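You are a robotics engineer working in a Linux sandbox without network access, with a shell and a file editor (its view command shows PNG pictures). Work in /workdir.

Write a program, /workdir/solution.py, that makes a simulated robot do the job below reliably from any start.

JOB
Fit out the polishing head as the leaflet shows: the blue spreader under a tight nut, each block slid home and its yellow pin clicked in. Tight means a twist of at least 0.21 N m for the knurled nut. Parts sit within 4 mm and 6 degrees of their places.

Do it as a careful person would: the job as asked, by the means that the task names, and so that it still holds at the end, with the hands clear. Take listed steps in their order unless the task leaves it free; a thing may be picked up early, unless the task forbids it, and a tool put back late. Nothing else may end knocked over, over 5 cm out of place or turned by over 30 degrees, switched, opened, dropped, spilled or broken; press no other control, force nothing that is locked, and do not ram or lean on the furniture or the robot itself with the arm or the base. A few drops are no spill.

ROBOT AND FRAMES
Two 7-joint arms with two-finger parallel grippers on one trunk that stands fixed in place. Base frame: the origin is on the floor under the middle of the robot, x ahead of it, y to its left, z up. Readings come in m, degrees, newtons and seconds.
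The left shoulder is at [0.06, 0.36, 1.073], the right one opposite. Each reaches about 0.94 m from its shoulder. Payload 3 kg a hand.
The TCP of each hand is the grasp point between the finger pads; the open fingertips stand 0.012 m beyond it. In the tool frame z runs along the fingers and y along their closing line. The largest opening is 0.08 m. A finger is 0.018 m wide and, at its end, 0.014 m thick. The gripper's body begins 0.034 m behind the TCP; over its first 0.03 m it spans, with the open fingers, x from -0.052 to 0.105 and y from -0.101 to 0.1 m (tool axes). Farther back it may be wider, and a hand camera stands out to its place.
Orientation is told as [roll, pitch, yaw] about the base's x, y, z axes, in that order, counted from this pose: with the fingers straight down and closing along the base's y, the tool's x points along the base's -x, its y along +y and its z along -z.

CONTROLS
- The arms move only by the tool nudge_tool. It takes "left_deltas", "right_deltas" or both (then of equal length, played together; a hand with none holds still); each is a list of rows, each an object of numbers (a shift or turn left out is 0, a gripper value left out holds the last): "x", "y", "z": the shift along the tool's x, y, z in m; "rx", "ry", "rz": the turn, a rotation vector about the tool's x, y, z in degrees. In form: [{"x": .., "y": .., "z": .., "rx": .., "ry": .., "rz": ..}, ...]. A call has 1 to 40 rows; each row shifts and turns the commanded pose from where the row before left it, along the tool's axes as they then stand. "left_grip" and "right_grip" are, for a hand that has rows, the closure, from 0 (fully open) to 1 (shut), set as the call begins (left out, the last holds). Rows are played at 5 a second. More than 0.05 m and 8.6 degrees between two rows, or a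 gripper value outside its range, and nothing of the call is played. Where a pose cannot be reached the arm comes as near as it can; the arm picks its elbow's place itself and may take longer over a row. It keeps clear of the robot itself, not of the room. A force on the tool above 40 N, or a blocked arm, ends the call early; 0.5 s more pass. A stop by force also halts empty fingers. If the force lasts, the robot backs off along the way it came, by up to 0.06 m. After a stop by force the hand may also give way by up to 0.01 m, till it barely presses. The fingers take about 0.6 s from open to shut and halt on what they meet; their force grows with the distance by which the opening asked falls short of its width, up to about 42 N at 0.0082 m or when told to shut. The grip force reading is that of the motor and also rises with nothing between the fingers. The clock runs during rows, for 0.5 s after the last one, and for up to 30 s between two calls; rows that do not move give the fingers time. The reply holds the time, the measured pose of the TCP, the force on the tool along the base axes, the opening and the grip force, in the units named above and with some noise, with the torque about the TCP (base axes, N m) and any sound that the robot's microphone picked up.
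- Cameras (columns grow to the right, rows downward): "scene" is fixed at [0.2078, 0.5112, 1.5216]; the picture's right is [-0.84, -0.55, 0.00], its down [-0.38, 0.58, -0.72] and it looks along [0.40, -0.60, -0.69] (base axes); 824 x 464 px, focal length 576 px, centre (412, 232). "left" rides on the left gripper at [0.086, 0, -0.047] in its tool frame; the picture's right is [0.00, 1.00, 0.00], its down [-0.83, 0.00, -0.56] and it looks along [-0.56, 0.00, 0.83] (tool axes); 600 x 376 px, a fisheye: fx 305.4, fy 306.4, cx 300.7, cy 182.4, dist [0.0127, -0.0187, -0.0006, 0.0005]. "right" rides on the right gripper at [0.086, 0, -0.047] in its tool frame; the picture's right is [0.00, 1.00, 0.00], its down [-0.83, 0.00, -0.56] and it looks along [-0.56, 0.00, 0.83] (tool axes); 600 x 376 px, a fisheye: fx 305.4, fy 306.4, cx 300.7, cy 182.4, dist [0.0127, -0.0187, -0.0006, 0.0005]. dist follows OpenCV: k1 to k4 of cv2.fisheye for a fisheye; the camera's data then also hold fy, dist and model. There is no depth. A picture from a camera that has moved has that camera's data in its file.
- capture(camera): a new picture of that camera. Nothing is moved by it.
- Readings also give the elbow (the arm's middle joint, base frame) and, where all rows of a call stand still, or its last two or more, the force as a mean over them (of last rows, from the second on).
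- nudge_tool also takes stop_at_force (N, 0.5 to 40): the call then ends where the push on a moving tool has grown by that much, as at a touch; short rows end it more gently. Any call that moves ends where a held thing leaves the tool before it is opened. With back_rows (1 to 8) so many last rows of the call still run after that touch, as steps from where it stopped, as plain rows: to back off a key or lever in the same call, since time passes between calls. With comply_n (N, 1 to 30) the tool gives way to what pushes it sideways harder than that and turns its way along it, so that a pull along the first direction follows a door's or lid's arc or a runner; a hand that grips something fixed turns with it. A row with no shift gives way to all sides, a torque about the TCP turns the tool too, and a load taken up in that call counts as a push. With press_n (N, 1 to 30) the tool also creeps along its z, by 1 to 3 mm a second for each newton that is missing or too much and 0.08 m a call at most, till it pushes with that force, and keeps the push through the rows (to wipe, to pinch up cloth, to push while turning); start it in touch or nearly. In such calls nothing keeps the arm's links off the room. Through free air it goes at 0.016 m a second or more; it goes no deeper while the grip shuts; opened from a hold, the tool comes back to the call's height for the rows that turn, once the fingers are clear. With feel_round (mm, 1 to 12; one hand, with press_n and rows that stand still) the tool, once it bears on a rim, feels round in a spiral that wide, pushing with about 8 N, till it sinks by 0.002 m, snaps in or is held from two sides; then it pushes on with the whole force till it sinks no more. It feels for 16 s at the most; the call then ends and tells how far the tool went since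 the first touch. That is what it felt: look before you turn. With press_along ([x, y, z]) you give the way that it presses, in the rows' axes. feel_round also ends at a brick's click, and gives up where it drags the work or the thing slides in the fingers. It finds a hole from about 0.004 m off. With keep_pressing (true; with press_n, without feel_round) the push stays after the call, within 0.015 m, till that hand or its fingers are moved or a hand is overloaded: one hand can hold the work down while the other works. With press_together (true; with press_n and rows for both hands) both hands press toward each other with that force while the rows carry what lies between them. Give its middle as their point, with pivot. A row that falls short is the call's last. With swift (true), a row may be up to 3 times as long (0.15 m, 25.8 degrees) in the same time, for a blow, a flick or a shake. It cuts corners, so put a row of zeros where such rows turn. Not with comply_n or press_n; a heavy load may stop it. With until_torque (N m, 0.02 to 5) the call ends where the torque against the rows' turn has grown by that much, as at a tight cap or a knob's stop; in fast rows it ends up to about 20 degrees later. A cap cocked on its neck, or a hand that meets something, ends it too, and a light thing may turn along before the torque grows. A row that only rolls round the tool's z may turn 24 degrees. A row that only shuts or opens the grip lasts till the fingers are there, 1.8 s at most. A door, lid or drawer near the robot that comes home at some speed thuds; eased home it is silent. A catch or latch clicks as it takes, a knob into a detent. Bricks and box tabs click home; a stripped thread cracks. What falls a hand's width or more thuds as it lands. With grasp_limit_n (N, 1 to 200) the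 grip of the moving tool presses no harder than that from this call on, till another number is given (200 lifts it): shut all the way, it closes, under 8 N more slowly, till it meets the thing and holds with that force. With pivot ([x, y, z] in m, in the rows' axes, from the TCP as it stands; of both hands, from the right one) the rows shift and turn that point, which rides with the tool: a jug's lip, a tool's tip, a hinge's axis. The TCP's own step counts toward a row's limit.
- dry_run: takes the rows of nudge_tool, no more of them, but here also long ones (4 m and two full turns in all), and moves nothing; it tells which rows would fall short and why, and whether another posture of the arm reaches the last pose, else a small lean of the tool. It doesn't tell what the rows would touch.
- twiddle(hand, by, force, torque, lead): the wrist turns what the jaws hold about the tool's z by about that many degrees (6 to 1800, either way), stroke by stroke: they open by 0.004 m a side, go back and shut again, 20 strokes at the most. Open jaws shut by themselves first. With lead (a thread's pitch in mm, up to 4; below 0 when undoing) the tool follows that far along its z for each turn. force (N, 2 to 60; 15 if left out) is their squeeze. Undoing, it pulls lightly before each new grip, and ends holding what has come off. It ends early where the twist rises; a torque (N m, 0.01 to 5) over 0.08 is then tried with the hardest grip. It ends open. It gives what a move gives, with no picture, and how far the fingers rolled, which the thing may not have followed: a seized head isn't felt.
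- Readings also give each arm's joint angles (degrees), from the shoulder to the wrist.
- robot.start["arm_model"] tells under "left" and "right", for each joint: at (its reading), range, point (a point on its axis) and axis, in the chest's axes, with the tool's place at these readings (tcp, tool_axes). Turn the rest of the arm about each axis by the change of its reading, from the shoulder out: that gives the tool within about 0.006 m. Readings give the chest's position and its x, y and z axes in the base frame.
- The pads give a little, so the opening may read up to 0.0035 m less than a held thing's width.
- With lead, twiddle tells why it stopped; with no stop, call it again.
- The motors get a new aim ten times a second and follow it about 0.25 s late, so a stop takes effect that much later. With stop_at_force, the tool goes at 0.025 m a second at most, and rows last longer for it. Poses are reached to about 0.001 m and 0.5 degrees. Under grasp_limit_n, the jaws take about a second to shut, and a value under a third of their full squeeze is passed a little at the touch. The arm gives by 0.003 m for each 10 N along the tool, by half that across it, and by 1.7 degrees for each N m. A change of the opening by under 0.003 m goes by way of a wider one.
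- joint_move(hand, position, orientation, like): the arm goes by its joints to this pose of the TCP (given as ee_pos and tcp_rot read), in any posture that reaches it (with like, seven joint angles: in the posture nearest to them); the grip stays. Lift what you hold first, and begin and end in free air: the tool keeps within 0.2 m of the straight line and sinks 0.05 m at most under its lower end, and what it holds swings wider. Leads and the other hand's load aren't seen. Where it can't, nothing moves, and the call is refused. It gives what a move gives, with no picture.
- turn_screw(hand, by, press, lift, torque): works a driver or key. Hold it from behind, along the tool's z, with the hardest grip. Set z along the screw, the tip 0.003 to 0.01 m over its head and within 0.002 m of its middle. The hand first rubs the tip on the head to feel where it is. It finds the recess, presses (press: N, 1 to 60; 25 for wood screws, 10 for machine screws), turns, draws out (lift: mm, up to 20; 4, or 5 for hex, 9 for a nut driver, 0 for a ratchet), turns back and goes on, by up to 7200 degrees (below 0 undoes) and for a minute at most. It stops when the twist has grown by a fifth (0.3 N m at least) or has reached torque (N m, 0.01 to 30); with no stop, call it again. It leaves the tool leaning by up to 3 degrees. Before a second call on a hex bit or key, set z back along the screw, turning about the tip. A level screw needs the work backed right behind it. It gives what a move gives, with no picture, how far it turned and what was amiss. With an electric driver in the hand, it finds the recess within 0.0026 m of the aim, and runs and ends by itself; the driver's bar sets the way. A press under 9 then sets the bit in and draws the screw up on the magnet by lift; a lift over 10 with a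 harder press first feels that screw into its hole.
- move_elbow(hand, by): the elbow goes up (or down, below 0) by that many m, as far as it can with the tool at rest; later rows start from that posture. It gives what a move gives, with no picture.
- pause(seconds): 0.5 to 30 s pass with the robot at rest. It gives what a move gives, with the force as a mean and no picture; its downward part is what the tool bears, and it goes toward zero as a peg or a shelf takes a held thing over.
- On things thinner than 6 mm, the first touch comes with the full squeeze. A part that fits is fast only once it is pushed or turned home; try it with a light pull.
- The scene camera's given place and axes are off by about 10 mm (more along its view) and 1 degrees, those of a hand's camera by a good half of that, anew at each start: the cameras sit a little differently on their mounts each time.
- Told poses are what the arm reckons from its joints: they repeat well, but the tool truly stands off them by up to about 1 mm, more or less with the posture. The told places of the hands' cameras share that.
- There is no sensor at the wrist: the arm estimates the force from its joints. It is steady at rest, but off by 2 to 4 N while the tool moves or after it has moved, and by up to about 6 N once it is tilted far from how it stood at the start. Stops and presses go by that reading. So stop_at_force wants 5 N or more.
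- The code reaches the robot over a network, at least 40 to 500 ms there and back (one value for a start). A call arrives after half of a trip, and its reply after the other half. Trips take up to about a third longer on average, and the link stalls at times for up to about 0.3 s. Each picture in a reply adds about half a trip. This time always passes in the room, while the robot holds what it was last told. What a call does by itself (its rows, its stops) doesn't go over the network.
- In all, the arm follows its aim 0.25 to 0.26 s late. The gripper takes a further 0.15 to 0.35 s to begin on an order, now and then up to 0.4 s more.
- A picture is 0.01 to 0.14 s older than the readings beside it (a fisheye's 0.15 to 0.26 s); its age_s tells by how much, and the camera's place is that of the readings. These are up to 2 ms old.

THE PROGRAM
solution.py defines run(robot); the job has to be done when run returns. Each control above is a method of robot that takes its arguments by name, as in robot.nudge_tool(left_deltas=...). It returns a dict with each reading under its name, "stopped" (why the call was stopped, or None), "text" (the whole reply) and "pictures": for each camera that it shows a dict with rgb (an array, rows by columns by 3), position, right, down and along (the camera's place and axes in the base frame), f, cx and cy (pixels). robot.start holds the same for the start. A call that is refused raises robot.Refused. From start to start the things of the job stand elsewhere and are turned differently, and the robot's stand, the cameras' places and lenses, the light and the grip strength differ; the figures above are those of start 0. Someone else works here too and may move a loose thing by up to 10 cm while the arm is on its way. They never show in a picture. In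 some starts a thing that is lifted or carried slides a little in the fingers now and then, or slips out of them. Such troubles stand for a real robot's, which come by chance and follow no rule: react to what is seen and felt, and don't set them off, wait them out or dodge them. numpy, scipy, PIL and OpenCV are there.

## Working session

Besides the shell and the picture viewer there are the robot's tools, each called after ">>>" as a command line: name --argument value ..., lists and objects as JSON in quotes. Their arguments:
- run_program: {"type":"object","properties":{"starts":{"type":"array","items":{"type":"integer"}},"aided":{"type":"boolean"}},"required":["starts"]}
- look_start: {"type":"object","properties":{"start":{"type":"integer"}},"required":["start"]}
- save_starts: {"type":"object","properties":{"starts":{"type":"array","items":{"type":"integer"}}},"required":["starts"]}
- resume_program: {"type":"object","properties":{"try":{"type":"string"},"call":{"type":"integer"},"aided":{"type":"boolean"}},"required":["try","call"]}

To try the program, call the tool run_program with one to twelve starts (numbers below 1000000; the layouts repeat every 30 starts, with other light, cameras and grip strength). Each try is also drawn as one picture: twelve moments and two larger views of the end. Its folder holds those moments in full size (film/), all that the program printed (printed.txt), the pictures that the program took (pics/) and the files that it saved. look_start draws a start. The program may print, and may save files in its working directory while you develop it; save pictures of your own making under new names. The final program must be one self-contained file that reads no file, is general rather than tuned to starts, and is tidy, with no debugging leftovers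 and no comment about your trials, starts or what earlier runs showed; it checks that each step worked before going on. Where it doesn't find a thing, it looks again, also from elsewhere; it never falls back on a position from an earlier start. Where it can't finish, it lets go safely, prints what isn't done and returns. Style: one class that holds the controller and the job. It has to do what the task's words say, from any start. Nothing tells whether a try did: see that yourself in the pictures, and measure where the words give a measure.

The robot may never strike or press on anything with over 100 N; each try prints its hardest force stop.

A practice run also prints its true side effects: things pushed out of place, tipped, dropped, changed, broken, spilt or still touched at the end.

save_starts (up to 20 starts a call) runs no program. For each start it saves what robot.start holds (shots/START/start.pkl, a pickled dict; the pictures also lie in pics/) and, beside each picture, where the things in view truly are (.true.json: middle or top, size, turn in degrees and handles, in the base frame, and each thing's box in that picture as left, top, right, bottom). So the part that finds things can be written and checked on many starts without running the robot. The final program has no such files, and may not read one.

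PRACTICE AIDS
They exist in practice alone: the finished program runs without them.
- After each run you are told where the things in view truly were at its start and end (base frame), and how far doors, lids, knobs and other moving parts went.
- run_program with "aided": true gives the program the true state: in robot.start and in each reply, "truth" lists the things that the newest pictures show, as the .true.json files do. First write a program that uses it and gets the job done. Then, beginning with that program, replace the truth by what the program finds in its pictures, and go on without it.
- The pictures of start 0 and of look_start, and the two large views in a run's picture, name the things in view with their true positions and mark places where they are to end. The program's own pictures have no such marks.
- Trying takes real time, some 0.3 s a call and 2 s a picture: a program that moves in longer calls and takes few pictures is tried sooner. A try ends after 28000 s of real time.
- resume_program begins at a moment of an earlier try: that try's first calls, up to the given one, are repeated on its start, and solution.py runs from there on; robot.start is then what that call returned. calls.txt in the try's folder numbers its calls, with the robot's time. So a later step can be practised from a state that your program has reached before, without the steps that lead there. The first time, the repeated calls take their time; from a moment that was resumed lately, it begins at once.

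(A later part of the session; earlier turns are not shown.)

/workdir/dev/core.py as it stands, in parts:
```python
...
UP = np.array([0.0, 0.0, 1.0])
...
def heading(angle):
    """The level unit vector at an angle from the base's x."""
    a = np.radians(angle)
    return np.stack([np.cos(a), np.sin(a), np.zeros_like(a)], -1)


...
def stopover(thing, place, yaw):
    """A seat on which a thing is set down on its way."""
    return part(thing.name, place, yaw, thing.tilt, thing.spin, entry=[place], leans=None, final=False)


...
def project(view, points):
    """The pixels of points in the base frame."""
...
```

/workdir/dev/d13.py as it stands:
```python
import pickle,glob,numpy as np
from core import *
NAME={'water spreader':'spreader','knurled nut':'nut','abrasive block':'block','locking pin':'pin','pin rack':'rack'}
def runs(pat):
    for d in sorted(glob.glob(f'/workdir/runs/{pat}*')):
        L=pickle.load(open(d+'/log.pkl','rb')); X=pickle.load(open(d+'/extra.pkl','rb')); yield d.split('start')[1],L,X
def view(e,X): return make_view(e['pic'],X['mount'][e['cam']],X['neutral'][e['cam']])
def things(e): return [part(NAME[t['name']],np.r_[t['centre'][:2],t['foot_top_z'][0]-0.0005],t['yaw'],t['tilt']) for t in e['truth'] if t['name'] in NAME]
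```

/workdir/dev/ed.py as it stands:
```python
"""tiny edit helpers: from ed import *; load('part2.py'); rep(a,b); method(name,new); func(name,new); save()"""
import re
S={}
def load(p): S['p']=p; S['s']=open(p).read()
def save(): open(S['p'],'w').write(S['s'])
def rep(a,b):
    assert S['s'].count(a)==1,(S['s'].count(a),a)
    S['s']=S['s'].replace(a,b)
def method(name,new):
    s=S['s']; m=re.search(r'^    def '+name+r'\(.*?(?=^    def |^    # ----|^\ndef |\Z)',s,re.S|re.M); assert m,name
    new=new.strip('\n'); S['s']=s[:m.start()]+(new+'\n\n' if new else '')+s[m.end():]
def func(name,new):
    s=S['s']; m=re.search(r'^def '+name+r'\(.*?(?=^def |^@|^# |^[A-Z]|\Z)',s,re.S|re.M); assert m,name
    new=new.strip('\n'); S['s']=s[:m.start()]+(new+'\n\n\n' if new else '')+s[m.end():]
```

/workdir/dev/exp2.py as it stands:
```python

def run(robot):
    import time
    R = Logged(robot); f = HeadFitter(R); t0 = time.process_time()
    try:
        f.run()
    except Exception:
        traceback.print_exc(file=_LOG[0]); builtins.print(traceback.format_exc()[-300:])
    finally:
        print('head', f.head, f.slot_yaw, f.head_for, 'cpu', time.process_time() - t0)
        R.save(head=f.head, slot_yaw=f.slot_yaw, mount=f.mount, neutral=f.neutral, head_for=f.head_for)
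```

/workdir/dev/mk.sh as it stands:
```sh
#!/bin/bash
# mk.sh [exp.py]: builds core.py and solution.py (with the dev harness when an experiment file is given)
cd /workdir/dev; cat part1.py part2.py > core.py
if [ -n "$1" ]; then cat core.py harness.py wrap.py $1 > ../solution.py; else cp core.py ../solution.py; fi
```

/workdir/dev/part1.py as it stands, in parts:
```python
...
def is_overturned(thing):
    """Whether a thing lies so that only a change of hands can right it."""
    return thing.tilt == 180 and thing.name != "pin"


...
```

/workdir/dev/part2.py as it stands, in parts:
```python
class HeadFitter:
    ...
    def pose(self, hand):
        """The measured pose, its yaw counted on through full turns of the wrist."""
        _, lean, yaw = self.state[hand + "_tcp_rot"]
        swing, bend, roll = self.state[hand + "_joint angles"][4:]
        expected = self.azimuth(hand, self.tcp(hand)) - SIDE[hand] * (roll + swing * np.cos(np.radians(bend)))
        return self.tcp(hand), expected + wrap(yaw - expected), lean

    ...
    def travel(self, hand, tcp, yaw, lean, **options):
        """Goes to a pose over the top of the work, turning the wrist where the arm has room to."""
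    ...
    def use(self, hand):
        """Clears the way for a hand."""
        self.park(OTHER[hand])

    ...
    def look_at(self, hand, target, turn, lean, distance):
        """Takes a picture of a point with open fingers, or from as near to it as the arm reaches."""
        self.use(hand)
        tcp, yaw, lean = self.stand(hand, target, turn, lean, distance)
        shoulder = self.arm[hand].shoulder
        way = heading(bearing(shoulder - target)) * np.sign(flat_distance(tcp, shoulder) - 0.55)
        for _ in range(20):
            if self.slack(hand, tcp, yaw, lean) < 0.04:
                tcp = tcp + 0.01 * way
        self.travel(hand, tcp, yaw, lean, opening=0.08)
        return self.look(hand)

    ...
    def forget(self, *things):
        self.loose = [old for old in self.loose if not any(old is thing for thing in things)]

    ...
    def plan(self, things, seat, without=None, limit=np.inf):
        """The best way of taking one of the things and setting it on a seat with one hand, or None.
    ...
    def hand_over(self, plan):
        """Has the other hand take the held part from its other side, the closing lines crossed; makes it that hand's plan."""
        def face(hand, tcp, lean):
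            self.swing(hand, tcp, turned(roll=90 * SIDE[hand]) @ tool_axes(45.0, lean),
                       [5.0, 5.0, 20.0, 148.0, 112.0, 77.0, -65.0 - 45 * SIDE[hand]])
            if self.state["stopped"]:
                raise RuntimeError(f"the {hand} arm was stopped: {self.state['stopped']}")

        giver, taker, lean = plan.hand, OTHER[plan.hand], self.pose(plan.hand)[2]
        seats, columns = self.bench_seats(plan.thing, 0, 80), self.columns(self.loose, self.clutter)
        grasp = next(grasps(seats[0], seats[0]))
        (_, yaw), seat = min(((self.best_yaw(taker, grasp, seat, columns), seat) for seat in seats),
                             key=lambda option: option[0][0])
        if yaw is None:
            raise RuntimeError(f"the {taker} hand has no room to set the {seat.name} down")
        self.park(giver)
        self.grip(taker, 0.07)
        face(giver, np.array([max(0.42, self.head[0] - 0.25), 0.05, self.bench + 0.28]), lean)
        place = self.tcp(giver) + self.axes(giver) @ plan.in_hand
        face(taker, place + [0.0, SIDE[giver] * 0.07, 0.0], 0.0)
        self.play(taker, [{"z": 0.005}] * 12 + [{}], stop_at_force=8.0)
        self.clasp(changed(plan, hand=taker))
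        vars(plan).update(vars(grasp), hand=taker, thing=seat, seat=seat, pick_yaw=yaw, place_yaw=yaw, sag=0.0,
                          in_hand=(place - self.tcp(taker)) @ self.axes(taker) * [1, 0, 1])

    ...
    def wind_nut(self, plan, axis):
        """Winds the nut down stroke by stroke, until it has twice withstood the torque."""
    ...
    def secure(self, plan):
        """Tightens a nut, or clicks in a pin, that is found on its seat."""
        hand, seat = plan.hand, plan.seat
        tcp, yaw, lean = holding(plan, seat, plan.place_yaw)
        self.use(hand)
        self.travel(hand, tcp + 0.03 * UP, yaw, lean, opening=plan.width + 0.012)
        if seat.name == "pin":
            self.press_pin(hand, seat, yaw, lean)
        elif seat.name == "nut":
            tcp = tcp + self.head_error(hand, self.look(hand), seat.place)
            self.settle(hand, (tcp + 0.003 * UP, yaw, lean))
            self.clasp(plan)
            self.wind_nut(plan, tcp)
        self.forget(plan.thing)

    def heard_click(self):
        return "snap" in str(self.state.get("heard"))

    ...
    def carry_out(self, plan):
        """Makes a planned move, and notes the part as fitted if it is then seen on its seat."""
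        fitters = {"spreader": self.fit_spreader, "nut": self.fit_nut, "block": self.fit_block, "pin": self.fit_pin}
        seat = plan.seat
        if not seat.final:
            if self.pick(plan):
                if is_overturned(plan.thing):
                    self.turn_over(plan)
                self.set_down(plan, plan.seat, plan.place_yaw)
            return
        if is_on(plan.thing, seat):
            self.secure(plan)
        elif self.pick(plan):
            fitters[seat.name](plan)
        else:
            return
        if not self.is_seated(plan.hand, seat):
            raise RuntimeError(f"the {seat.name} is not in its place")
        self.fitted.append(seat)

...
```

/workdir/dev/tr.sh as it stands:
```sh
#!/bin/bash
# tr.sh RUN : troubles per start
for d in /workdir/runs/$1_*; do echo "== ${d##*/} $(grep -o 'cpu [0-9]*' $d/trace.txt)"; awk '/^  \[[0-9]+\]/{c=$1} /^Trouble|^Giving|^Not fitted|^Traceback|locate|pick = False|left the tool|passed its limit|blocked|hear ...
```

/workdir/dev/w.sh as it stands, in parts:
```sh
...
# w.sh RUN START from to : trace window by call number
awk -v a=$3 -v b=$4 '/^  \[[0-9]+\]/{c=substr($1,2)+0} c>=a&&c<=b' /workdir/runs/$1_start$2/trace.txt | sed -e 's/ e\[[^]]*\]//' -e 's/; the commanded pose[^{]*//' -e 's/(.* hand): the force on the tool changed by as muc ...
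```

```bash
cd /workdir/dev; for s in 13 62 201 120; do echo "== $s"; grep -E "INJECTED|locate|Trouble|^> pick|pick = False|turn_over|hardest press" ../runs/022_start$s/trace.txt | sed -e 's/off\[[^]]*\]//' -e 's/final=False//' -e 's/<nut@//' | cut -c1-150; done
```

```text
== 13
> pick [0.6806 0.3739 0.7195] y0 t0 left lean0  turnNone way0 sw0.000 w0.03 cost0 yaws 0>-15 seat [0.6949 0.1954 0.7195] t0 >
> turn_over [0.6804 0.3741 0.7198] y0 t0 left lean0  turnNone way0 sw0.000 w0.03 cost0 yaws 0>-15 seat [0.6949 0.1954 0.7195] t0 >
INJECTED flip
    locate [0.6528 0.0954 0.7355] y0.0 t180 s0.93>
> pick [0.6528 0.0954 0.7355] y0 t180 left lean-180  turn0 way1 sw0.000 w0.03 cost6 yaws 35>-15 seat [0.6949 0.2154 0.7355] t180 >
> turn_over [0.6535 0.0962 0.7356] y0 t180 left lean-180  turn0 way1 sw0.000 w0.03 cost6 yaws 35>-15 seat [0.6949 0.2154 0.7355] t180 >
    locate [0.6533 0.0962 0.7195] y0.0 t0 s0.97>
> pick [0.6533 0.0962 0.7195] y0 t0 left lean0  turnNone way0 sw0.000 w0.03 cost1 yaws 35>-15 seat [0.6936 0.2154 0.7195] t0 >
INJECTED side
    locate [0.7553 0.2159 0.7355] y0.0 t180 s0.93>
> pick [0.7553 0.2159 0.7355] y0 t180 left lean-180  turn0 way1 sw0.000 w0.03 cost5 yaws -10>-15 seat [0.6949 0.2154 0.7355] t180 >
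> turn_over [0.7562 0.2165 0.7355] y0 t180 left lean-180  turn0 way1 sw0.000 w0.03 cost5 yaws -10>-15 seat [0.6949 0.2154 0.7355] t180 >
    locate [0.6544 0.0956 0.7195] y0.0 t0 s0.96>
> pick [0.6544 0.0956 0.7195] y0 t0 left lean0  turnNone way0 sw0.000 w0.03 cost1 yaws 30>-15 seat [0.6936 0.2154 0.7195] t0 >
< pick = False
== 62
> pick [0.5014 0.1692 0.7198] y0 t0 left lean0  turnNone way0 sw0.000 w0.03 cost2 yaws 100>-35 seat [0.5549 0.0161 0.7198] t0 >
> turn_over [0.502  0.1698 0.7198] y0 t0 left lean0  turnNone way0 sw0.000 w0.03 cost2 yaws 100>-35 seat [0.5549 0.0161 0.7198] t0 >
INJECTED flip
    locate [0.5743 0.1561 0.7358] y0.0 t180 s0.93>
> pick [0.5743 0.1561 0.7358] y0 t180 left lean-180  turn0 way1 sw0.000 w0.03 cost5 yaws -55>-35 seat [0.5549 0.0161 0.7358] t180 >
> turn_over [0.5748 0.1557 0.736 ] y0 t180 left lean-180  turn0 way1 sw0.000 w0.03 cost5 yaws -55>-35 seat [0.5549 0.0161 0.7358] t180 >
    locate [0.574  0.1565 0.7198] y0.0 t0 s0.97>
> pick [0.574  0.1565 0.7198] y0 t0 left lean0  turnNone way0 sw0.000 w0.03 cost1 yaws -55>-35 seat [0.5536 0.0161 0.7198] t0 >
INJECTED side
    locate [0.5968 0.0075 0.7358] y0.0 t180 s0.96>
Trouble: no nut could be found and brought to its place
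== 201
> pick [0.7359 0.1136 0.7193] y0 t0 left lean0  turnNone way0 sw0.000 w0.03 cost0 yaws -20>-5 seat [0.7145 0.1147 0.7193] t0 >
> turn_over [0.7355 0.1134 0.7195] y0 t0 left lean0  turnNone way0 sw0.000 w0.03 cost0 yaws -20>-5 seat [0.7145 0.1147 0.7193] t0 >
INJECTED flip
    locate [ 0.6546 -0.146   0.7353] y0.0 t180 s0.94>
> pick [ 0.6546 -0.146   0.7353] y0 t180 left lean-190  turn0 way1 sw0.000 w0.03 cost10 yaws -15>-20 seat [0.7345 0.1147 0.7353] t180 >
> turn_over [ 0.6561 -0.1467  0.7353] y0 t180 left lean-190  turn0 way1 sw0.000 w0.03 cost10 yaws -15>-20 seat [0.7345 0.1147 0.7353] t180 >
Trouble: the left arm was stopped: stopped in row 8 (left hand): the held thing left the tool; the commanded pose is now the measured one
Trouble: the nut has left the fingers
    locate [ 0.6584 -0.1755  0.7343] y105.3 t90 s0.93>
> pick [ 0.6584 -0.1755  0.7343] y105 t90 left lean-15  turn-90 way0 sw0.000 w0.016 cost34 yaws 15>-90 seat [0.7265 0.1147 0.7343] t90 >
    locate [0.7267 0.1117 0.7343] y358.3 t90 s0.94>
> pick [0.7267 0.1117 0.7343] y358 t90 left lean75  turn180 way-1 sw0.000 w0.03 cost38 yaws -182>45 seat [0.6769 0.0571 0.7256] t25 >
    locate [0.6798 0.0574 0.7193] y0.0 t0 s0.96>
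> pick [0.6798 0.0574 0.7193] y0 t0 left lean0  turnNone way0 sw0.000 w0.03 cost0 yaws -25>-20 seat [0.7331 0.1147 0.7193] t0 >
INJECTED side
    locate [0.7393 0.1402 0.7343] y446.1 t90 s0.95>
> pick [0.7393 0.1402 0.7343] y446 t90 left lean70  turn180 way-1 sw0.000 w0.03 cost27 yaws -94>45 seat [0.6769 0.0371 0.7256] t25 >
    locate [0.6791 0.0384 0.7193] y0.0 t0 s0.97>
> pick [0.6791 0.0384 0.7193] y0 t0 left lean0  turnNone way0 sw0.000 w0.03 cost0 yaws -25>-20 seat [0.7331 0.1147 0.7193] t0 >
INJECTED side
    locate [0.7469 0.1292 0.7193] y0.0 t0 s0.96>
> pick [0.7469 0.1292 0.7193] y0 t0 left lean0  turnNone way0 sw0.000 w0.03 cost0 yaws -20>-20 seat [0.7331 0.1147 0.7193] t0 >
INJECTED side
    locate [0.7375 0.1338 0.7193] y0.0 t0 s0.96>
== 120
> pick [0.6106 0.1718 0.7195] y0 t0 left lean0  turnNone way0 sw0.000 w0.03 cost0 yaws -20>-35 seat [ 0.6649 -0.0341  0.7195] t0 >
> turn_over [0.6101 0.1708 0.7196] y0 t0 left lean0  turnNone way0 sw0.000 w0.03 cost0 yaws -20>-35 seat [ 0.6649 -0.0341  0.7195] t0 >
INJECTED flip
    locate [ 0.6057 -0.2136  0.7355] y0.0 t180 s0.91>
> pick [ 0.6057 -0.2136  0.7355] y0 t180 right lean-180  turn0 way1 sw0.000 w0.03 cost5 yaws 15>45 seat [0.6049 0.1459 0.7355] t180 >
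> turn_over [ 0.6059 -0.2135  0.7359] y0 t180 right lean-180  turn0 way1 sw0.000 w0.03 cost5 yaws 15>45 seat [0.6049 0.1459 0.7355] t180 >
    locate [0.6046 0.1071 0.7195] y0.0 t0 s0.96>
> pick [0.6046 0.1071 0.7195] y0 t0 left lean0  turnNone way0 sw0.000 w0.03 cost1 yaws -25>-50 seat [0.6035 0.1459 0.7195] t0 >
INJECTED side
    locate [0.6224 0.1514 0.7345] y369.3 t90 s0.94>
> pick [0.6224 0.1514 0.7345] y369 t90 left lean70  turn180 way-1 sw0.000 w0.03 cost27 yaws -171>-90 seat [0.6049 0.1426 0.7259] t25 >
    locate [0.6047 0.1408 0.7195] y0.0 t0 s0.96>
> pick [0.6047 0.1408 0.7195] y0 t0 left lean0  turnNone way0 sw0.000 w0.03 cost9 yaws -20>-75 seat [0.6035 0.1459 0.7195] t0 >
INJECTED side
    locate [0.6523 0.1477 0.7355] y0.0 t180 s0.92>
> pick [0.6523 0.1477 0.7355] y0 t180 left lean-180  turn0 way1 sw0.000 w0.03 cost5 yaws -20>-20 seat [0.6049 0.1459 0.7355] t180 >
> turn_over [0.6534 0.1478 0.7356] y0 t180 left lean-180  turn0 way1 sw0.000 w0.03 cost5 yaws -20>-20 seat [0.6049 0.1459 0.7355] t180 >
    locate [ 0.6043 -0.2141  0.7195] y0.0 t0 s0.94>
> pick [ 0.6043 -0.2141  0.7195] y0 t0 right lean0  turnNone way0 sw0.000 w0.03 cost0 yaws 15>45 seat [0.6035 0.1459 0.7195] t0 >
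INJECTED side
    locate [0.6212 0.1326 0.7195] y0.0 t0 s0.97>
```

```bash
cd /workdir/dev; cat > t47.py <<'E'
from d13 import *
L=pickle.load(open('/workdir/runs/022_start62/log.pkl','rb')); X=pickle.load(open('/workdir/runs/022_start62/extra.pkl','rb'))
ims=[]
for e in L[-4:]:
    v=view(e,X); im=cv2.resize(v.rgb,None,fx=2,fy=2,interpolation=cv2.INTER_CUBIC)
    for dz,c in ((0,(255,0,0)),(-0.012,(0,255,0)),(-0.044,(0,255,255))):
        for u in project(v,X['head']+0.105*heading(np.arange(0,360,6.))+dz*UP): cv2.circle(im,tuple(np.int32(2*u+.5)),1,c,-1)
    ims.append(im[100:600,280:920])
cv2.imwrite('/workdir/v/a.png',np.vstack([np.hstack(ims[:2]),np.hstack(ims[2:])])[...,::-1])
E
python t47.py
```

```text
(no output)
```

View /workdir/v/a.png

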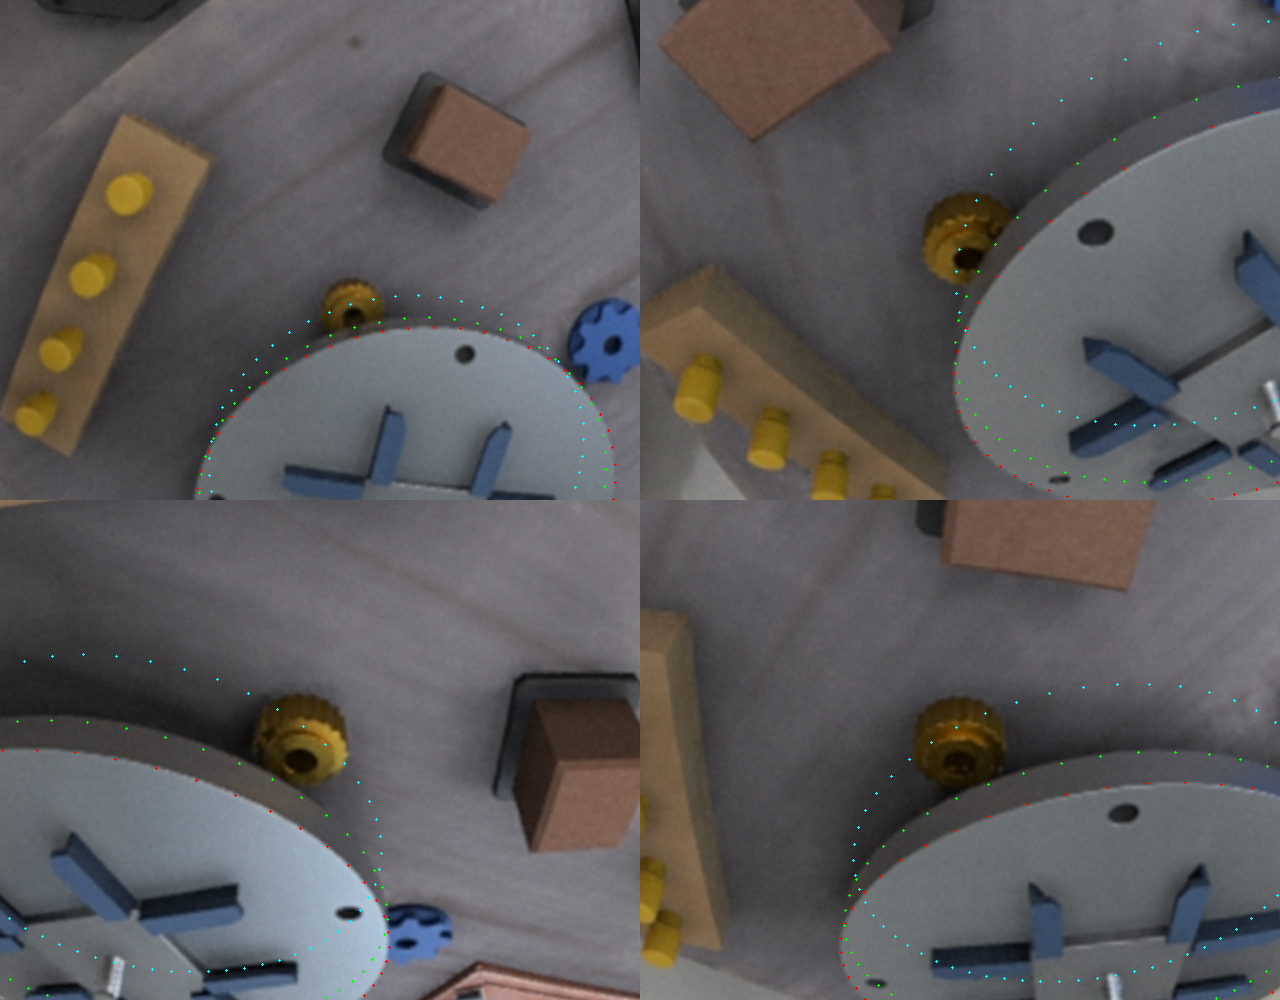

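```bash
cd /workdir/dev; python - <<'E'
import sys; sys.path.insert(0,'/workdir/dev')
from ed import *
load('part2.py')
rep('''                if is_overturned(plan.thing):
''','''                if is_overturned(plan.thing) and abs(self.pose(plan.hand)[2]) < 22:
''')
rep('''        self.use(hand)
        self.travel(hand, tcp + 0.03 * UP, yaw, lean, opening=plan.width + 0.012)
''','''        self.forget(plan.thing)
        self.use(hand)
        self.travel(hand, tcp + 0.03 * UP, yaw, lean, opening=plan.width + 0.012)
''')
rep('''            self.wind_nut(plan, tcp)
        self.forget(plan.thing)
''','''            self.wind_nut(plan, tcp)
''')
rep('''        """Has the other hand take the held part from its other side, the closing lines crossed; makes it that hand's plan."""''',
'''        """Has the other hand take the held part from the opposite side, and makes the plan that hand's."""''')
save()
E
./mk.sh exp2.py; awk 'length>120{print FILENAME": "FNR}' part1.py part2.py; python t18.py "range(0,30,7)"
```

```text
part1.py: 519
0 sR nR bR10 bR bR bL30L(63,s22) pR5 pR pR pR 0s
7 sR nR bR5 bR bR bR5 pR pR pR pR 0s
14 sR nR bR bR bL bR15 pR pR pR pR5 0s
21 sR5 nL> nR bR30 bR25 bR5 bR20(62,s53) pR30 pR20 pR pR 1s
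28 sR10x nR bR bR bR bR5 pR pR pR pR 0s
```

>>> run_program --starts '[220,221,222,223,224,225,226,227,228,229,230,231]' --aided true

```text
start 220: the program ran to its end; ended at 640 s after 346 calls; force stops 0; side effects: none; picture: runs/023_start220/film.png
truly, at the start (base frame, m): water spreader middle [0.596, 0.11, 0.724], turned 56.0 degrees; abrasive block middle [0.46, 0.023, 0.738], turned -52.0 degrees; abrasive block middle [0.446, 0.118, 0.738], turned 40.0 degrees; abrasive block middle [0.536, 0.193, 0.738], turned 99.0 degrees; abrasive block middle [0.611, 0.195, 0.738], turned -68.0 degrees; knurled nut middle [0.52, 0.302, 0.728], turned -63.0 degrees; locking pin middle [0.48, -0.068, 0.747], turned -85.0 degrees; locking pin middle [0.483, -0.107, 0.747], turned -85.0 degrees; locking pin middle [0.486, -0.147, 0.747], turned -85.0 degrees; locking pin middle [0.489, -0.187, 0.747], turned -85.0 degrees; laid stone strip middle [0.705, 0.257, 0.728], turned 44.0 degrees; laid stone strip middle [0.716, 0.204, 0.728], turned -46.0 degrees; laid stone strip middle [0.718, 0.309, 0.728], turned -46.0 degrees; laid stone strip middle [0.729, 0.256, 0.728], turned 44.0 degrees; laid stone strip middle [0.703, 0.152, 0.728], turned 44.0 degrees; pin rack middle [0.485, -0.127, 0.731], turned -85.0 degrees
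truly, at the end (base frame, m): water spreader middle [0.645, -0.076, 0.773], turned 45.0 degrees; abrasive block middle [0.686, -0.034, 0.782], turned -135.0 degrees; abrasive block middle [0.685, -0.116, 0.782], turned 135.0 degrees; abrasive block middle [0.605, -0.034, 0.782], turned -45.0 degrees; abrasive block middle [0.604, -0.115, 0.782], turned 45.0 degrees; knurled nut middle [0.645, -0.075, 0.786], turned -1.0 degrees; locking pin middle [0.711, -0.009, 0.769], turned -172.0 degrees; locking pin middle [0.711, -0.141, 0.769], turned 9.0 degrees; locking pin middle [0.578, -0.008, 0.769], turned -171.0 degrees; locking pin middle [0.579, -0.142, 0.769], turned -59.0 degrees; pin rack middle [0.484, -0.127, 0.731], turned -85.0 degrees

start 221: the program ran to its end; ended at 726 s after 362 calls; force stops 0; side effects: none; picture: runs/023_start221/film.png
truly, at the start (base frame, m): water spreader middle [0.739, 0.176, 0.724], turned 39.0 degrees; abrasive block middle [0.658, -0.053, 0.738], turned 20.0 degrees; abrasive block middle [0.745, -0.016, 0.738], turned 168.0 degrees; abrasive block middle [0.74, 0.083, 0.738], turned 141.0 degrees; abrasive block middle [0.619, 0.126, 0.738], turned 153.0 degrees; knurled nut middle [0.693, -0.288, 0.728], turned -29.0 degrees; locking pin middle [0.583, -0.192, 0.747], turned -82.0 degrees; locking pin middle [0.588, -0.232, 0.747], turned -82.0 degrees; locking pin middle [0.594, -0.271, 0.747], turned -82.0 degrees; locking pin middle [0.599, -0.311, 0.747], turned -82.0 degrees; pin rack middle [0.591, -0.251, 0.731], turned -82.0 degrees; laid stone strip middle [0.855, 0.157, 0.728], turned 44.0 degrees; laid stone strip middle [0.866, 0.104, 0.728], turned -46.0 degrees; laid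 stone strip middle [0.868, 0.209, 0.728], turned -46.0 degrees; laid stone strip middle [0.879, 0.157, 0.728], turned 44.0 degrees; laid stone strip middle [0.853, 0.052, 0.728], turned 44.0 degrees
truly, at the end (base frame, m): water spreader middle [0.795, -0.175, 0.773], turned 0.0 degrees; abrasive block middle [0.836, -0.134, 0.782], turned -135.0 degrees; abrasive block middle [0.755, -0.134, 0.782], turned 135.0 degrees; abrasive block middle [0.754, -0.215, 0.782], turned -135.0 degrees; abrasive block middle [0.836, -0.215, 0.782], turned 135.0 degrees; knurled nut middle [0.795, -0.175, 0.786], turned 154.0 degrees; locking pin middle [0.862, -0.108, 0.769], turned 93.0 degrees; locking pin middle [0.861, -0.241, 0.769], turned 2.0 degrees; locking pin middle [0.728, -0.242, 0.769], turned -49.0 degrees; locking pin middle [0.728, -0.109, 0.769], turned -94.0 degrees; pin rack middle [0.591, -0.251, 0.731], turned -82.0 degrees

start 222: the program ran to its end; ended at 717 s after 349 calls; force stops 0; side effects: none; picture: runs/023_start222/film.png
truly, at the start (base frame, m): water spreader middle [0.578, 0.089, 0.724], turned -19.0 degrees; abrasive block middle [0.701, 0.119, 0.738], turned -65.0 degrees; abrasive block middle [0.59, 0.367, 0.738], turned 66.0 degrees; abrasive block middle [0.615, 0.261, 0.738], turned -9.0 degrees; abrasive block middle [0.673, 0.34, 0.738], turned -60.0 degrees; knurled nut middle [0.697, 0.23, 0.728], turned -47.0 degrees; locking pin middle [0.604, 0.007, 0.747], turned -70.0 degrees; locking pin middle [0.617, -0.031, 0.747], turned -70.0 degrees; locking pin middle [0.631, -0.068, 0.747], turned -70.0 degrees; locking pin middle [0.645, -0.106, 0.747], turned -70.0 degrees; pin rack middle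 [0.624, -0.049, 0.731], turned -70.0 degrees; laid stone strip middle [0.805, 0.307, 0.728], turned 44.0 degrees; laid stone strip middle [0.808, 0.412, 0.728], turned 44.0 degrees; laid stone strip middle [0.818, 0.359, 0.728], turned -46.0 degrees; laid stone strip middle [0.829, 0.307, 0.728], turned 44.0 degrees; laid stone strip middle [0.816, 0.254, 0.728], turned -46.0 degrees
truly, at the end (base frame, m): water spreader middle [0.746, -0.024, 0.773], turned 45.0 degrees; abrasive block middle [0.705, -0.066, 0.782], turned 45.0 degrees; abrasive block middle [0.785, 0.016, 0.782], turned -135.0 degrees; abrasive block middle [0.786, -0.065, 0.782], turned -45.0 degrees; abrasive block middle [0.705, 0.016, 0.782], turned -45.0 degrees; knurled nut middle [0.745, -0.025, 0.786], turned 19.0 degrees; locking pin middle [0.811, 0.041, 0.77], turned -172.0 degrees; locking pin middle [0.811, -0.091, 0.769], turned 88.0 degrees; locking pin middle [0.679, -0.091, 0.769], turned -59.0 degrees; locking pin middle [0.679, 0.041, 0.769], turned -177.0 degrees

start 223: the program ran to its end; ended at 769 s after 413 calls; force stops 0; side effects: none; picture: runs/023_start223/film.png
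truly, at the start (base frame, m): water spreader middle [0.721, 0.112, 0.724], turned -103.0 degrees; abrasive block middle [0.626, 0.046, 0.738], turned -123.0 degrees; abrasive block middle [0.607, 0.162, 0.738], turned 22.0 degrees; abrasive block middle [0.6, 0.25, 0.738], turned 108.0 degrees; abrasive block middle [0.743, 0.295, 0.738], turned 132.0 degrees; knurled nut middle [0.682, 0.373, 0.728], turned 169.0 degrees; locking pin middle [0.654, -0.053, 0.747], turned -71.0 degrees; locking pin middle [0.667, -0.091, 0.747], turned -71.0 degrees; locking pin middle [0.68, -0.129, 0.747], turned -71.0 degrees; locking pin middle [0.693, -0.167, 0.747], turned -71.0 degrees; pin rack middle [0.674, -0.11, 0.731], turned -71.0 degrees
truly, at the end (base frame, m): water spreader middle [0.795, -0.025, 0.773], turned -45.0 degrees; abrasive block middle [0.835, -0.066, 0.782], turned 135.0 degrees; abrasive block middle [0.836, 0.017, 0.782], turned -134.0 degrees; abrasive block middle [0.754, -0.066, 0.782], turned -135.0 degrees; abrasive block middle [0.754, 0.015, 0.782], turned 135.0 degrees; knurled nut middle [0.795, -0.025, 0.786], turned 67.0 degrees; locking pin middle [0.861, 0.042, 0.769], turned -106.0 degrees; locking pin middle [0.729, 0.041, 0.769], turned -77.0 degrees; locking pin middle [0.729, -0.091, 0.769], turned -44.0 degrees

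start 224: the program ran to its end; ended at 710 s after 413 calls; force stops 0; side effects: none; picture: runs/023_start224/film.png
truly, at the start (base frame, m): water spreader middle [0.696, -0.268, 0.724], turned -32.0 degrees; abrasive block middle [0.541, 0.024, 0.738], turned -116.0 degrees; abrasive block middle [0.603, 0.27, 0.738], turned -175.0 degrees; abrasive block middle [0.523, 0.166, 0.738], turned 19.0 degrees; abrasive block middle [0.658, 0.189, 0.738], turned 39.0 degrees; knurled nut middle [0.644, 0.056, 0.728], turned 178.0 degrees; locking pin middle [0.501, -0.143, 0.747], turned -98.0 degrees; locking pin middle [0.495, -0.183, 0.747], turned -98.0 degrees; locking pin middle [0.49, -0.223, 0.747], turned -98.0 degrees; locking pin middle [0.484, -0.262, 0.747], turned -98.0 degrees; laid stone strip middle [0.755, 0.207, 0.728], turned 44.0 degrees; laid stone strip middle [0.766, 0.154, 0.728], turned -46.0 degrees; laid stone strip middle [0.779, 0.206, 0.728], turned 44.0 degrees; laid stone strip middle [0.753, 0.102, 0.728], turned 44.0 degrees; laid stone strip middle [0.768, 0.259, 0.728], turned -46.0 degrees; laid stone strip middle [0.79, 0.153, 0.728], turned -46.0 degrees
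truly, at the end (base frame, m): water spreader middle [0.695, -0.125, 0.773], turned -90.0 degrees; abrasive block middle [0.736, -0.084, 0.782], turned 45.0 degrees; abrasive block middle [0.654, -0.085, 0.782], turned 135.0 degrees; abrasive block middle [0.735, -0.166, 0.782], turned 135.0 degrees; abrasive block middle [0.654, -0.166, 0.782], turned -135.0 degrees; knurled nut middle [0.695, -0.125, 0.786], turned -48.0 degrees; locking pin middle [0.761, -0.059, 0.769], turned 92.0 degrees; locking pin middle [0.761, -0.191, 0.769], turned 4.0 degrees; locking pin middle [0.629, -0.059, 0.769], turned -178.0 degrees; locking pin middle [0.629, -0.191, 0.769], turned -59.0 degrees; pin rack middle [0.492, -0.203, 0.731], turned -98.0 degrees

start 225: the program ran to its end; ended at 582 s after 340 calls; force stops 0; side effects: none; picture: runs/023_start225/film.png
truly, at the start (base frame, m): water spreader middle [0.535, 0.029, 0.724], turned -124.0 degrees; abrasive block middle [0.347, -0.166, 0.738], turned -75.0 degrees; abrasive block middle [0.327, 0.198, 0.738], turned 69.0 degrees; abrasive block middle [0.247, 0.249, 0.738], turned 114.0 degrees; abrasive block middle [0.28, 0.014, 0.738], turned 24.0 degrees; knurled nut middle [0.355, 0.285, 0.728], turned 37.0 degrees; locking pin middle [0.255, -0.075, 0.747], turned -100.0 degrees; locking pin middle [0.249, -0.114, 0.747], turned -100.0 degrees; locking pin middle [0.242, -0.154, 0.747], turned -100.0 degrees; locking pin middle [0.236, -0.193, 0.747], turned -100.0 degrees; laid stone strip middle [0.648, 0.254, 0.728], turned 44.0 degrees; laid stone strip middle [0.672, 0.253, 0.728], turned 44.0 degrees; laid stone strip middle [0.624, 0.255, 0.728], turned 44.0 degrees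; laid stone strip middle [0.696, 0.253, 0.728], turned 44.0 degrees; laid stone strip middle [0.601, 0.255, 0.728], turned 44.0 degrees; laid stone strip middle [0.661, 0.306, 0.728], turned -46.0 degrees
truly, at the end (base frame, m): water spreader middle [0.445, -0.074, 0.773], turned -180.0 degrees; abrasive block middle [0.405, -0.116, 0.782], turned -135.0 degrees; abrasive block middle [0.486, -0.035, 0.782], turned -135.0 degrees; abrasive block middle [0.486, -0.115, 0.782], turned 135.0 degrees; abrasive block middle [0.405, -0.034, 0.782], turned -45.0 degrees; knurled nut middle [0.445, -0.075, 0.786], turned 165.0 degrees; locking pin middle [0.512, -0.142, 0.769], turned -26.0 degrees; locking pin middle [0.512, -0.009, 0.769], turned -165.0 degrees; locking pin middle [0.379, -0.008, 0.769], turned 165.0 degrees; locking pin middle [0.378, -0.142, 0.77], turned -93.0 degrees; broken stone strip middle [0.483, 0.528, 0.724], turned -28.0 degrees; nail brush middle [0.595, 0.555, 0.737], turned -98.0 degrees; laid stone strip middle [0.521, 0.414, 0.728], turned -46.0 degrees; pin rack middle [0.246, -0.134, 0.731], turned -99.0 degrees; laid stone strip middle [0.545, 0.414, 0.728], turned -46.0 degrees; laid stone strip middle [0.568, 0.413, 0.728], turned -46.0 degrees

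start 226: the program ran to its end; ended at 695 s after 369 calls; force stops 0; side effects: none; picture: runs/023_start226/film.png
truly, at the start (base frame, m): water spreader middle [0.729, -0.005, 0.724], turned 68.0 degrees; abrasive block middle [0.696, -0.118, 0.738], turned 74.0 degrees; abrasive block middle [0.642, -0.019, 0.738], turned 145.0 degrees; abrasive block middle [0.606, 0.105, 0.738], turned -31.0 degrees; abrasive block middle [0.711, 0.178, 0.738], turned 46.0 degrees; knurled nut middle [0.862, -0.125, 0.728], turned 170.0 degrees; locking pin middle [0.608, -0.149, 0.747], turned -84.0 degrees; locking pin middle [0.612, -0.188, 0.747], turned -84.0 degrees; locking pin middle [0.617, -0.228, 0.747], turned -84.0 degrees; locking pin middle [0.621, -0.268, 0.747], turned -84.0 degrees; pin rack middle [0.615, -0.208, 0.731], turned -84.0 degrees; laid stone strip middle [0.858, 0.212, 0.728], turned 44.0 degrees; laid stone strip middle [0.871, 0.264, 0.728], turned -46.0 degrees; laid stone strip middle [0.868, 0.159, 0.728], turned -46.0 degrees; laid stone strip middle [0.881, 0.212, 0.728], turned 44.0 degrees; broken stone strip middle [0.833, 0.378, 0.724], turned -28.0 degrees
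truly, at the end (base frame, m): water spreader middle [0.795, -0.226, 0.773], turned 90.0 degrees; abrasive block middle [0.754, -0.184, 0.782], turned 135.0 degrees; abrasive block middle [0.836, -0.185, 0.782], turned 45.0 degrees; abrasive block middle [0.835, -0.266, 0.782], turned 135.0 degrees; abrasive block middle [0.755, -0.266, 0.782], turned -135.0 degrees; knurled nut middle [0.795, -0.225, 0.786], turned -116.0 degrees; locking pin middle [0.861, -0.159, 0.769], turned 91.0 degrees; locking pin middle [0.729, -0.159, 0.769], turned -169.0 degrees; locking pin middle [0.729, -0.292, 0.769], turned -49.0 degrees; locking pin middle [0.861, -0.292, 0.769], turned 11.0 degrees; pin rack middle [0.615, -0.208, 0.731], turned -84.0 degrees

start 227: the program ran to its end; ended at 628 s after 334 calls; force stops 0; side effects: none; picture: runs/023_start227/film.png
truly, at the start (base frame, m): water spreader middle [0.658, 0.093, 0.724], turned 141.0 degrees; abrasive block middle [0.41, 0.302, 0.738], turned -1.0 degrees; abrasive block middle [0.405, 0.171, 0.738], turned -17.0 degrees; abrasive block middle [0.547, 0.273, 0.738], turned -85.0 degrees; abrasive block middle [0.523, 0.18, 0.738], turned 161.0 degrees; knurled nut middle [0.45, 0.071, 0.728], turned -146.0 degrees; locking pin middle [0.411, -0.064, 0.747], turned -85.0 degrees; locking pin middle [0.415, -0.103, 0.747], turned -85.0 degrees; locking pin middle [0.419, -0.143, 0.747], turned -85.0 degrees; locking pin middle [0.422, -0.183, 0.747], turned -85.0 degrees; pin rack middle [0.417, -0.123, 0.731], turned -85.0 degrees; laid stone strip middle [0.653, 0.202, 0.728], turned 44.0 degrees; laid stone strip middle [0.666, 0.254, 0.728], turned -46.0 degrees; laid stone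 strip middle [0.655, 0.307, 0.728], turned 44.0 degrees; laid stone strip middle [0.677, 0.201, 0.728], turned 44.0 degrees; leaflet middle [0.855, -0.083, 0.853], turned -89.0 degrees
truly, at the end (base frame, m): water spreader middle [0.595, -0.026, 0.773], turned -135.0 degrees; abrasive block middle [0.554, 0.016, 0.782], turned -45.0 degrees; abrasive block middle [0.554, -0.065, 0.782], turned 45.0 degrees; abrasive block middle [0.635, -0.066, 0.782], turned 135.0 degrees; abrasive block middle [0.635, 0.016, 0.782], turned 45.0 degrees; knurled nut middle [0.595, -0.025, 0.786], turned -59.0 degrees; locking pin middle [0.661, 0.041, 0.769], turned 94.0 degrees; locking pin middle [0.529, -0.092, 0.769], turned -85.0 degrees; locking pin middle [0.529, 0.041, 0.769], turned -171.0 degrees; locking pin middle [0.661, -0.092, 0.769], turned 2.0 degrees; pin rack middle [0.417, -0.123, 0.731], turned -85.0 degrees; broken stone strip middle [0.633, 0.578, 0.724], turned -28.0 degrees

start 228: the program ran to its end; ended at 652 s after 383 calls; force stops 0; side effects: none; picture: runs/023_start228/film.png
truly, at the start (base frame, m): water spreader middle [0.586, 0.124, 0.724], turned 72.0 degrees; abrasive block middle [0.581, 0.04, 0.738], turned 25.0 degrees; abrasive block middle [0.493, 0.143, 0.738], turned 115.0 degrees; abrasive block middle [0.618, 0.204, 0.738], turned 127.0 degrees; abrasive block middle [0.584, 0.329, 0.738], turned 112.0 degrees; knurled nut middle [0.739, 0.072, 0.728], turned -6.0 degrees; locking pin middle [0.56, -0.085, 0.747], turned -97.0 degrees; locking pin middle [0.555, -0.125, 0.747], turned -97.0 degrees; locking pin middle [0.55, -0.165, 0.747], turned -97.0 degrees; locking pin middle [0.545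, -0.205, 0.747], turned -97.0 degrees; pin rack middle [0.553, -0.145, 0.731], turned -97.0 degrees; laid stone strip middle [0.758, 0.362, 0.728], turned 44.0 degrees; laid stone strip middle [0.755, 0.257, 0.728], turned 44.0 degrees; laid stone strip middle [0.768, 0.309, 0.728], turned -46.0 degrees; laid stone strip middle [0.781, 0.362, 0.728], turned 44.0 degrees; laid stone strip middle [0.779, 0.257, 0.728], turned 44.0 degrees
truly, at the end (base frame, m): water spreader middle [0.694, -0.075, 0.773], turned 45.0 degrees; abrasive block middle [0.735, -0.034, 0.782], turned -135.0 degrees; abrasive block middle [0.736, -0.116, 0.782], turned 135.0 degrees; abrasive block middle [0.654, -0.034, 0.782], turned 135.0 degrees; abrasive block middle [0.654, -0.115, 0.782], turned -135.0 degrees; knurled nut middle [0.695, -0.075, 0.786], turned 93.0 degrees; locking pin middle [0.762, -0.008, 0.769], turned 96.0 degrees; locking pin middle [0.761, -0.141, 0.769], turned 6.0 degrees; locking pin middle [0.628, -0.009, 0.769], turned 167.0 degrees; locking pin middle [0.628, -0.142, 0.769], turned -69.0 degrees; pin rack middle [0.553, -0.145, 0.731], turned -97.0 degrees

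start 229: the program ran to its end; ended at 810 s after 440 calls; force stops 0; side effects: none; picture: runs/023_start229/film.png
truly, at the start (base frame, m): water spreader middle [0.727, 0.183, 0.724], turned 138.0 degrees; abrasive block middle [0.617, -0.059, 0.738], turned -170.0 degrees; abrasive block middle [0.688, 0.073, 0.738], turned -9.0 degrees; abrasive block middle [0.589, 0.145, 0.738], turned 6.0 degrees; abrasive block middle [0.742, 0.299, 0.738], turned 136.0 degrees; knurled nut middle [0.606, 0.018, 0.728], turned 22.0 degrees; locking pin middle [0.592, -0.158, 0.747], turned -92.0 degrees; locking pin middle [0.59, -0.198, 0.747], turned -92.0 degrees; locking pin middle [0.589, -0.237, 0.747], turned -92.0 degrees; locking pin middle [0.587, -0.277, 0.747], turned -92.0 degrees; pin rack middle [0.59, -0.218, 0.731], turned -92.0 degrees; laid stone strip middle [0.855, 0.207, 0.728], turned 44.0 degrees; laid stone strip middle [0.858, 0.312, 0.728], turned 44.0 degrees; laid stone strip middle [0.868, 0.259, 0.728], turned -46.0 degrees; laid stone strip middle [0.866, 0.154, 0.728], turned -46.0 degrees; laid stone strip middle [0.879, 0.206, 0.728], turned 44.0 degrees
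truly, at the end (base frame, m): water spreader middle [0.794, -0.125, 0.773], turned 45.0 degrees; abrasive block middle [0.835, -0.166, 0.782], turned -45.0 degrees; abrasive block middle [0.836, -0.085, 0.782], turned 45.0 degrees; abrasive block middle [0.755, -0.084, 0.782], turned -45.0 degrees; abrasive block middle [0.754, -0.166, 0.782], turned -135.0 degrees; knurled nut middle [0.795, -0.125, 0.786], turned -178.0 degrees; locking pin middle [0.861, -0.059, 0.77], turned 91.0 degrees; locking pin middle [0.861, -0.191, 0.769], turned 2.0 degrees; locking pin middle [0.729, -0.059, 0.769], turned -179.0 degrees; locking pin middle [0.729, -0.191, 0.769], turned -59.0 degrees; pin rack middle [0.59, -0.218, 0.731], turned -92.0 degrees

start 230: the program ran to its end; ended at 857 s after 418 calls; force stops 0; side effects: none; picture: runs/023_start230/film.png
truly, at the start (base frame, m): water spreader middle [0.65, 0.118, 0.724], turned -2.0 degrees; abrasive block middle [0.721, -0.167, 0.738], turned -168.0 degrees; abrasive block middle [0.61, 0.194, 0.738], turned 114.0 degrees; abrasive block middle [0.78, 0.107, 0.738], turned 2.0 degrees; abrasive block middle [0.739, 0.236, 0.738], turned 1.0 degrees; knurled nut middle [0.634, 0.341, 0.728], turned 73.0 degrees; locking pin middle [0.612, -0.028, 0.747], turned -88.0 degrees; locking pin middle [0.613, -0.068, 0.747], turned -88.0 degrees; locking pin middle [0.615, -0.108, 0.747], turned -88.0 degrees; locking pin middle [0.616, -0.148, 0.747], turned -88.0 degrees; pin rack middle [0.614, -0.088, 0.731], turned -88.0 degrees; laid stone strip middle [0.855, 0.307, 0.728], turned 44.0 degrees; laid stone strip middle [0.866, 0.254, 0.728], turned -46.0 degrees; laid stone strip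 middle [0.853, 0.202, 0.728], turned 44.0 degrees; laid stone strip middle [0.868, 0.359, 0.728], turned -46.0 degrees; laid stone strip middle [0.879, 0.306, 0.728], turned 44.0 degrees
truly, at the end (base frame, m): water spreader middle [0.795, -0.024, 0.773], turned -90.0 degrees; abrasive block middle [0.835, -0.066, 0.782], turned 135.0 degrees; abrasive block middle [0.835, 0.016, 0.782], turned -135.0 degrees; abrasive block middle [0.755, -0.066, 0.782], turned 45.0 degrees; abrasive block middle [0.754, 0.015, 0.782], turned -45.0 degrees; knurled nut middle [0.795, -0.025, 0.786], turned -131.0 degrees; locking pin middle [0.841, 0.086, 0.728], turned 172.0 degrees; locking pin middle [0.729, 0.041, 0.769], turned -88.0 degrees; locking pin middle [0.861, 0.041, 0.769], turned 75.0 degrees; locking pin middle [0.861, -0.092, 0.77], turned 39.0 degrees

start 231: the program ran to its end; ended at 728 s after 389 calls; force stops 0; side effects: none; picture: runs/023_start231/film.png
truly, at the start (base frame, m): water spreader middle [0.741, 0.032, 0.724], turned 96.0 degrees; abrasive block middle [0.691, -0.226, 0.738], turned 97.0 degrees; abrasive block middle [0.638, -0.033, 0.738], turned 111.0 degrees; abrasive block middle [0.621, 0.101, 0.738], turned -17.0 degrees; abrasive block middle [0.688, 0.201, 0.738], turned 68.0 degrees; knurled nut middle [0.735, 0.114, 0.728], turned 142.0 degrees; locking pin middle [0.599, -0.149, 0.747], turned -97.0 degrees; locking pin middle [0.594, -0.188, 0.747], turned -97.0 degrees; locking pin middle [0.59, -0.228, 0.747], turned -97.0 degrees; locking pin middle [0.585, -0.268, 0.747], turned -97.0 degrees; pin rack middle [0.592, -0.208, 0.731], turned -97.0 degrees; laid stone strip middle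 [0.855, 0.207, 0.728], turned 44.0 degrees
truly, at the end (base frame, m): water spreader middle [0.796, -0.125, 0.773], turned -45.0 degrees; abrasive block middle [0.755, -0.084, 0.782], turned 135.0 degrees; abrasive block middle [0.835, -0.084, 0.782], turned -135.0 degrees; abrasive block middle [0.836, -0.165, 0.782], turned -45.0 degrees; abrasive block middle [0.755, -0.166, 0.782], turned -135.0 degrees; knurled nut middle [0.795, -0.125, 0.786], turned -58.0 degrees; locking pin middle [0.861, -0.059, 0.77], turned 92.0 degrees; locking pin middle [0.728, -0.058, 0.769], turned -177.0 degrees; locking pin middle [0.729, -0.191, 0.769], turned -59.0 degrees; locking pin middle [0.861, -0.191, 0.769], turned 6.0 degrees; pin rack middle [0.592, -0.208, 0.731], turned -97.0 degrees
```

```bash
cd /workdir/dev; ./tr.sh 023 | cut -c1-140; tail -qn2 ../runs/023*/trace.txt | grep -v "^head" | sort | uniq -c; cd ../runs;  for d in 023_*; do grep -E "until_torque: 0.26" $d/trace.txt | sed -E 's/.*\[([0-9]+)\] nudge . \{deltas: ([0-9]+).*Tz(-?[0-9.]+) w([0-9.]+) .*e\[[^]]*\] ?(STOP:stopped in row ([0-9]+))?.*/r\6/' | tr '\n' ' ' | cut -c1-1500; echo -n "| "; done
```

```text
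== 023_start220 cpu 9
    [61] < pick = False
== 023_start221 cpu 10
== 023_start222 cpu 10
    [164] < pick = False
== 023_start223 cpu 17
    [102] STOP:stopped in row 7 (right hand): the held thing left the tool; the commanded pose is now the measured one 
    [102] Trouble: the right arm was stopped: stopped in row 7 (right hand): the held thing left the tool; the commanded pose is now the mea
    [118]     locate <nut@[0.7022 0.1065 0.7198] y0.0 t0 s0.96>
    [188] < pick = False
== 023_start224 cpu 20
    [153] STOP:stopped in row 12 (right hand): the held thing left the tool; the commanded pose is now the measured one {'heard': 
    [153] Trouble: the right arm was stopped: stopped in row 12 (right hand): the held thing left the tool; the commanded pose is now the me
    [168]     locate <block@[0.5793 0.0084 0.719 ] y91.6 t0 s0.96>
    [184] STOP:stopped in row 20 (right hand): the held thing left the tool; the commanded pose is now the measured one {'heard': 
    [184] Trouble: the right arm was stopped: stopped in row 20 (right hand): the held thing left the tool; the commanded pose is now the me
    [200]     locate <block@[0.6177 0.0778 0.719 ] y100.6 t0 s0.96>
== 023_start225 cpu 9
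== 023_start226 cpu 17
    [78] STOP:stopped in row 22 (right hand): the held thing left the tool; the commanded pose is now the measured one {'heard': 
    [78] Trouble: the right arm was stopped: stopped in row 22 (right hand): the held thing left the tool; the commanded pose is now the me
    [94]     locate <nut@[0.7118 0.019  0.7191] y0.0 t0 s0.96>
== 023_start227 cpu 8
== 023_start228 cpu 12
    [197] < pick = False
    [211] STOP:stopped in row 10 (left hand): the held thing left the tool; the commanded pose is now the measured one {'heard': '
    [211] Trouble: the left arm was stopped: stopped in row 10 (left hand): the held thing left the tool; the commanded pose is now the meas
    [228]     locate <block@[0.6184 0.1265 0.7194] y130.5 t0 s0.97>
== 023_start229 cpu 19
    [54] STOP:stopped in row 8 (right hand): the held thing left the tool; the commanded pose is now the measured one 
    [54] Trouble: the right arm was stopped: stopped in row 8 (right hand): the held thing left the tool; the commanded pose is now the mea
    [70]     locate <spreader@[0.7329 0.1911 0.7193] y-13.9 t0 s0.93>
    [104]     locate <spreader@[0.6939 0.1752 0.7193] y0.3 t0 s0.93>
    [293] Trouble: the left arm falls short of its aim
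    [310]     locate <block@[ 0.5946 -0.0013  0.7193] y-0.2 t0 s0.97>
== 023_start230 cpu 29
    [314] Trouble: the pin is not in its place
    [334]     locate <pin@[0.8422 0.1023 0.7276] y261.0 t90 s0.88>
    [416] Trouble: no pin could be found and brought to its place
    [418] Not fitted: 1 x pin
== 023_start231 cpu 10
    [252] < pick = False
      1 Not fitted: 1 x pin
     11 The polishing head is fitted out.
r r10 r2 
| r r4 r5 
| r r3 r6 
| r6 r8 
| r r3 r2 
| r r8 r3 
| r r4 r4 
| r r3 r9 
| r r r r3 r8 
| r r6 r7 
| r r4 r5 
| r r7 r r17 
| 
```

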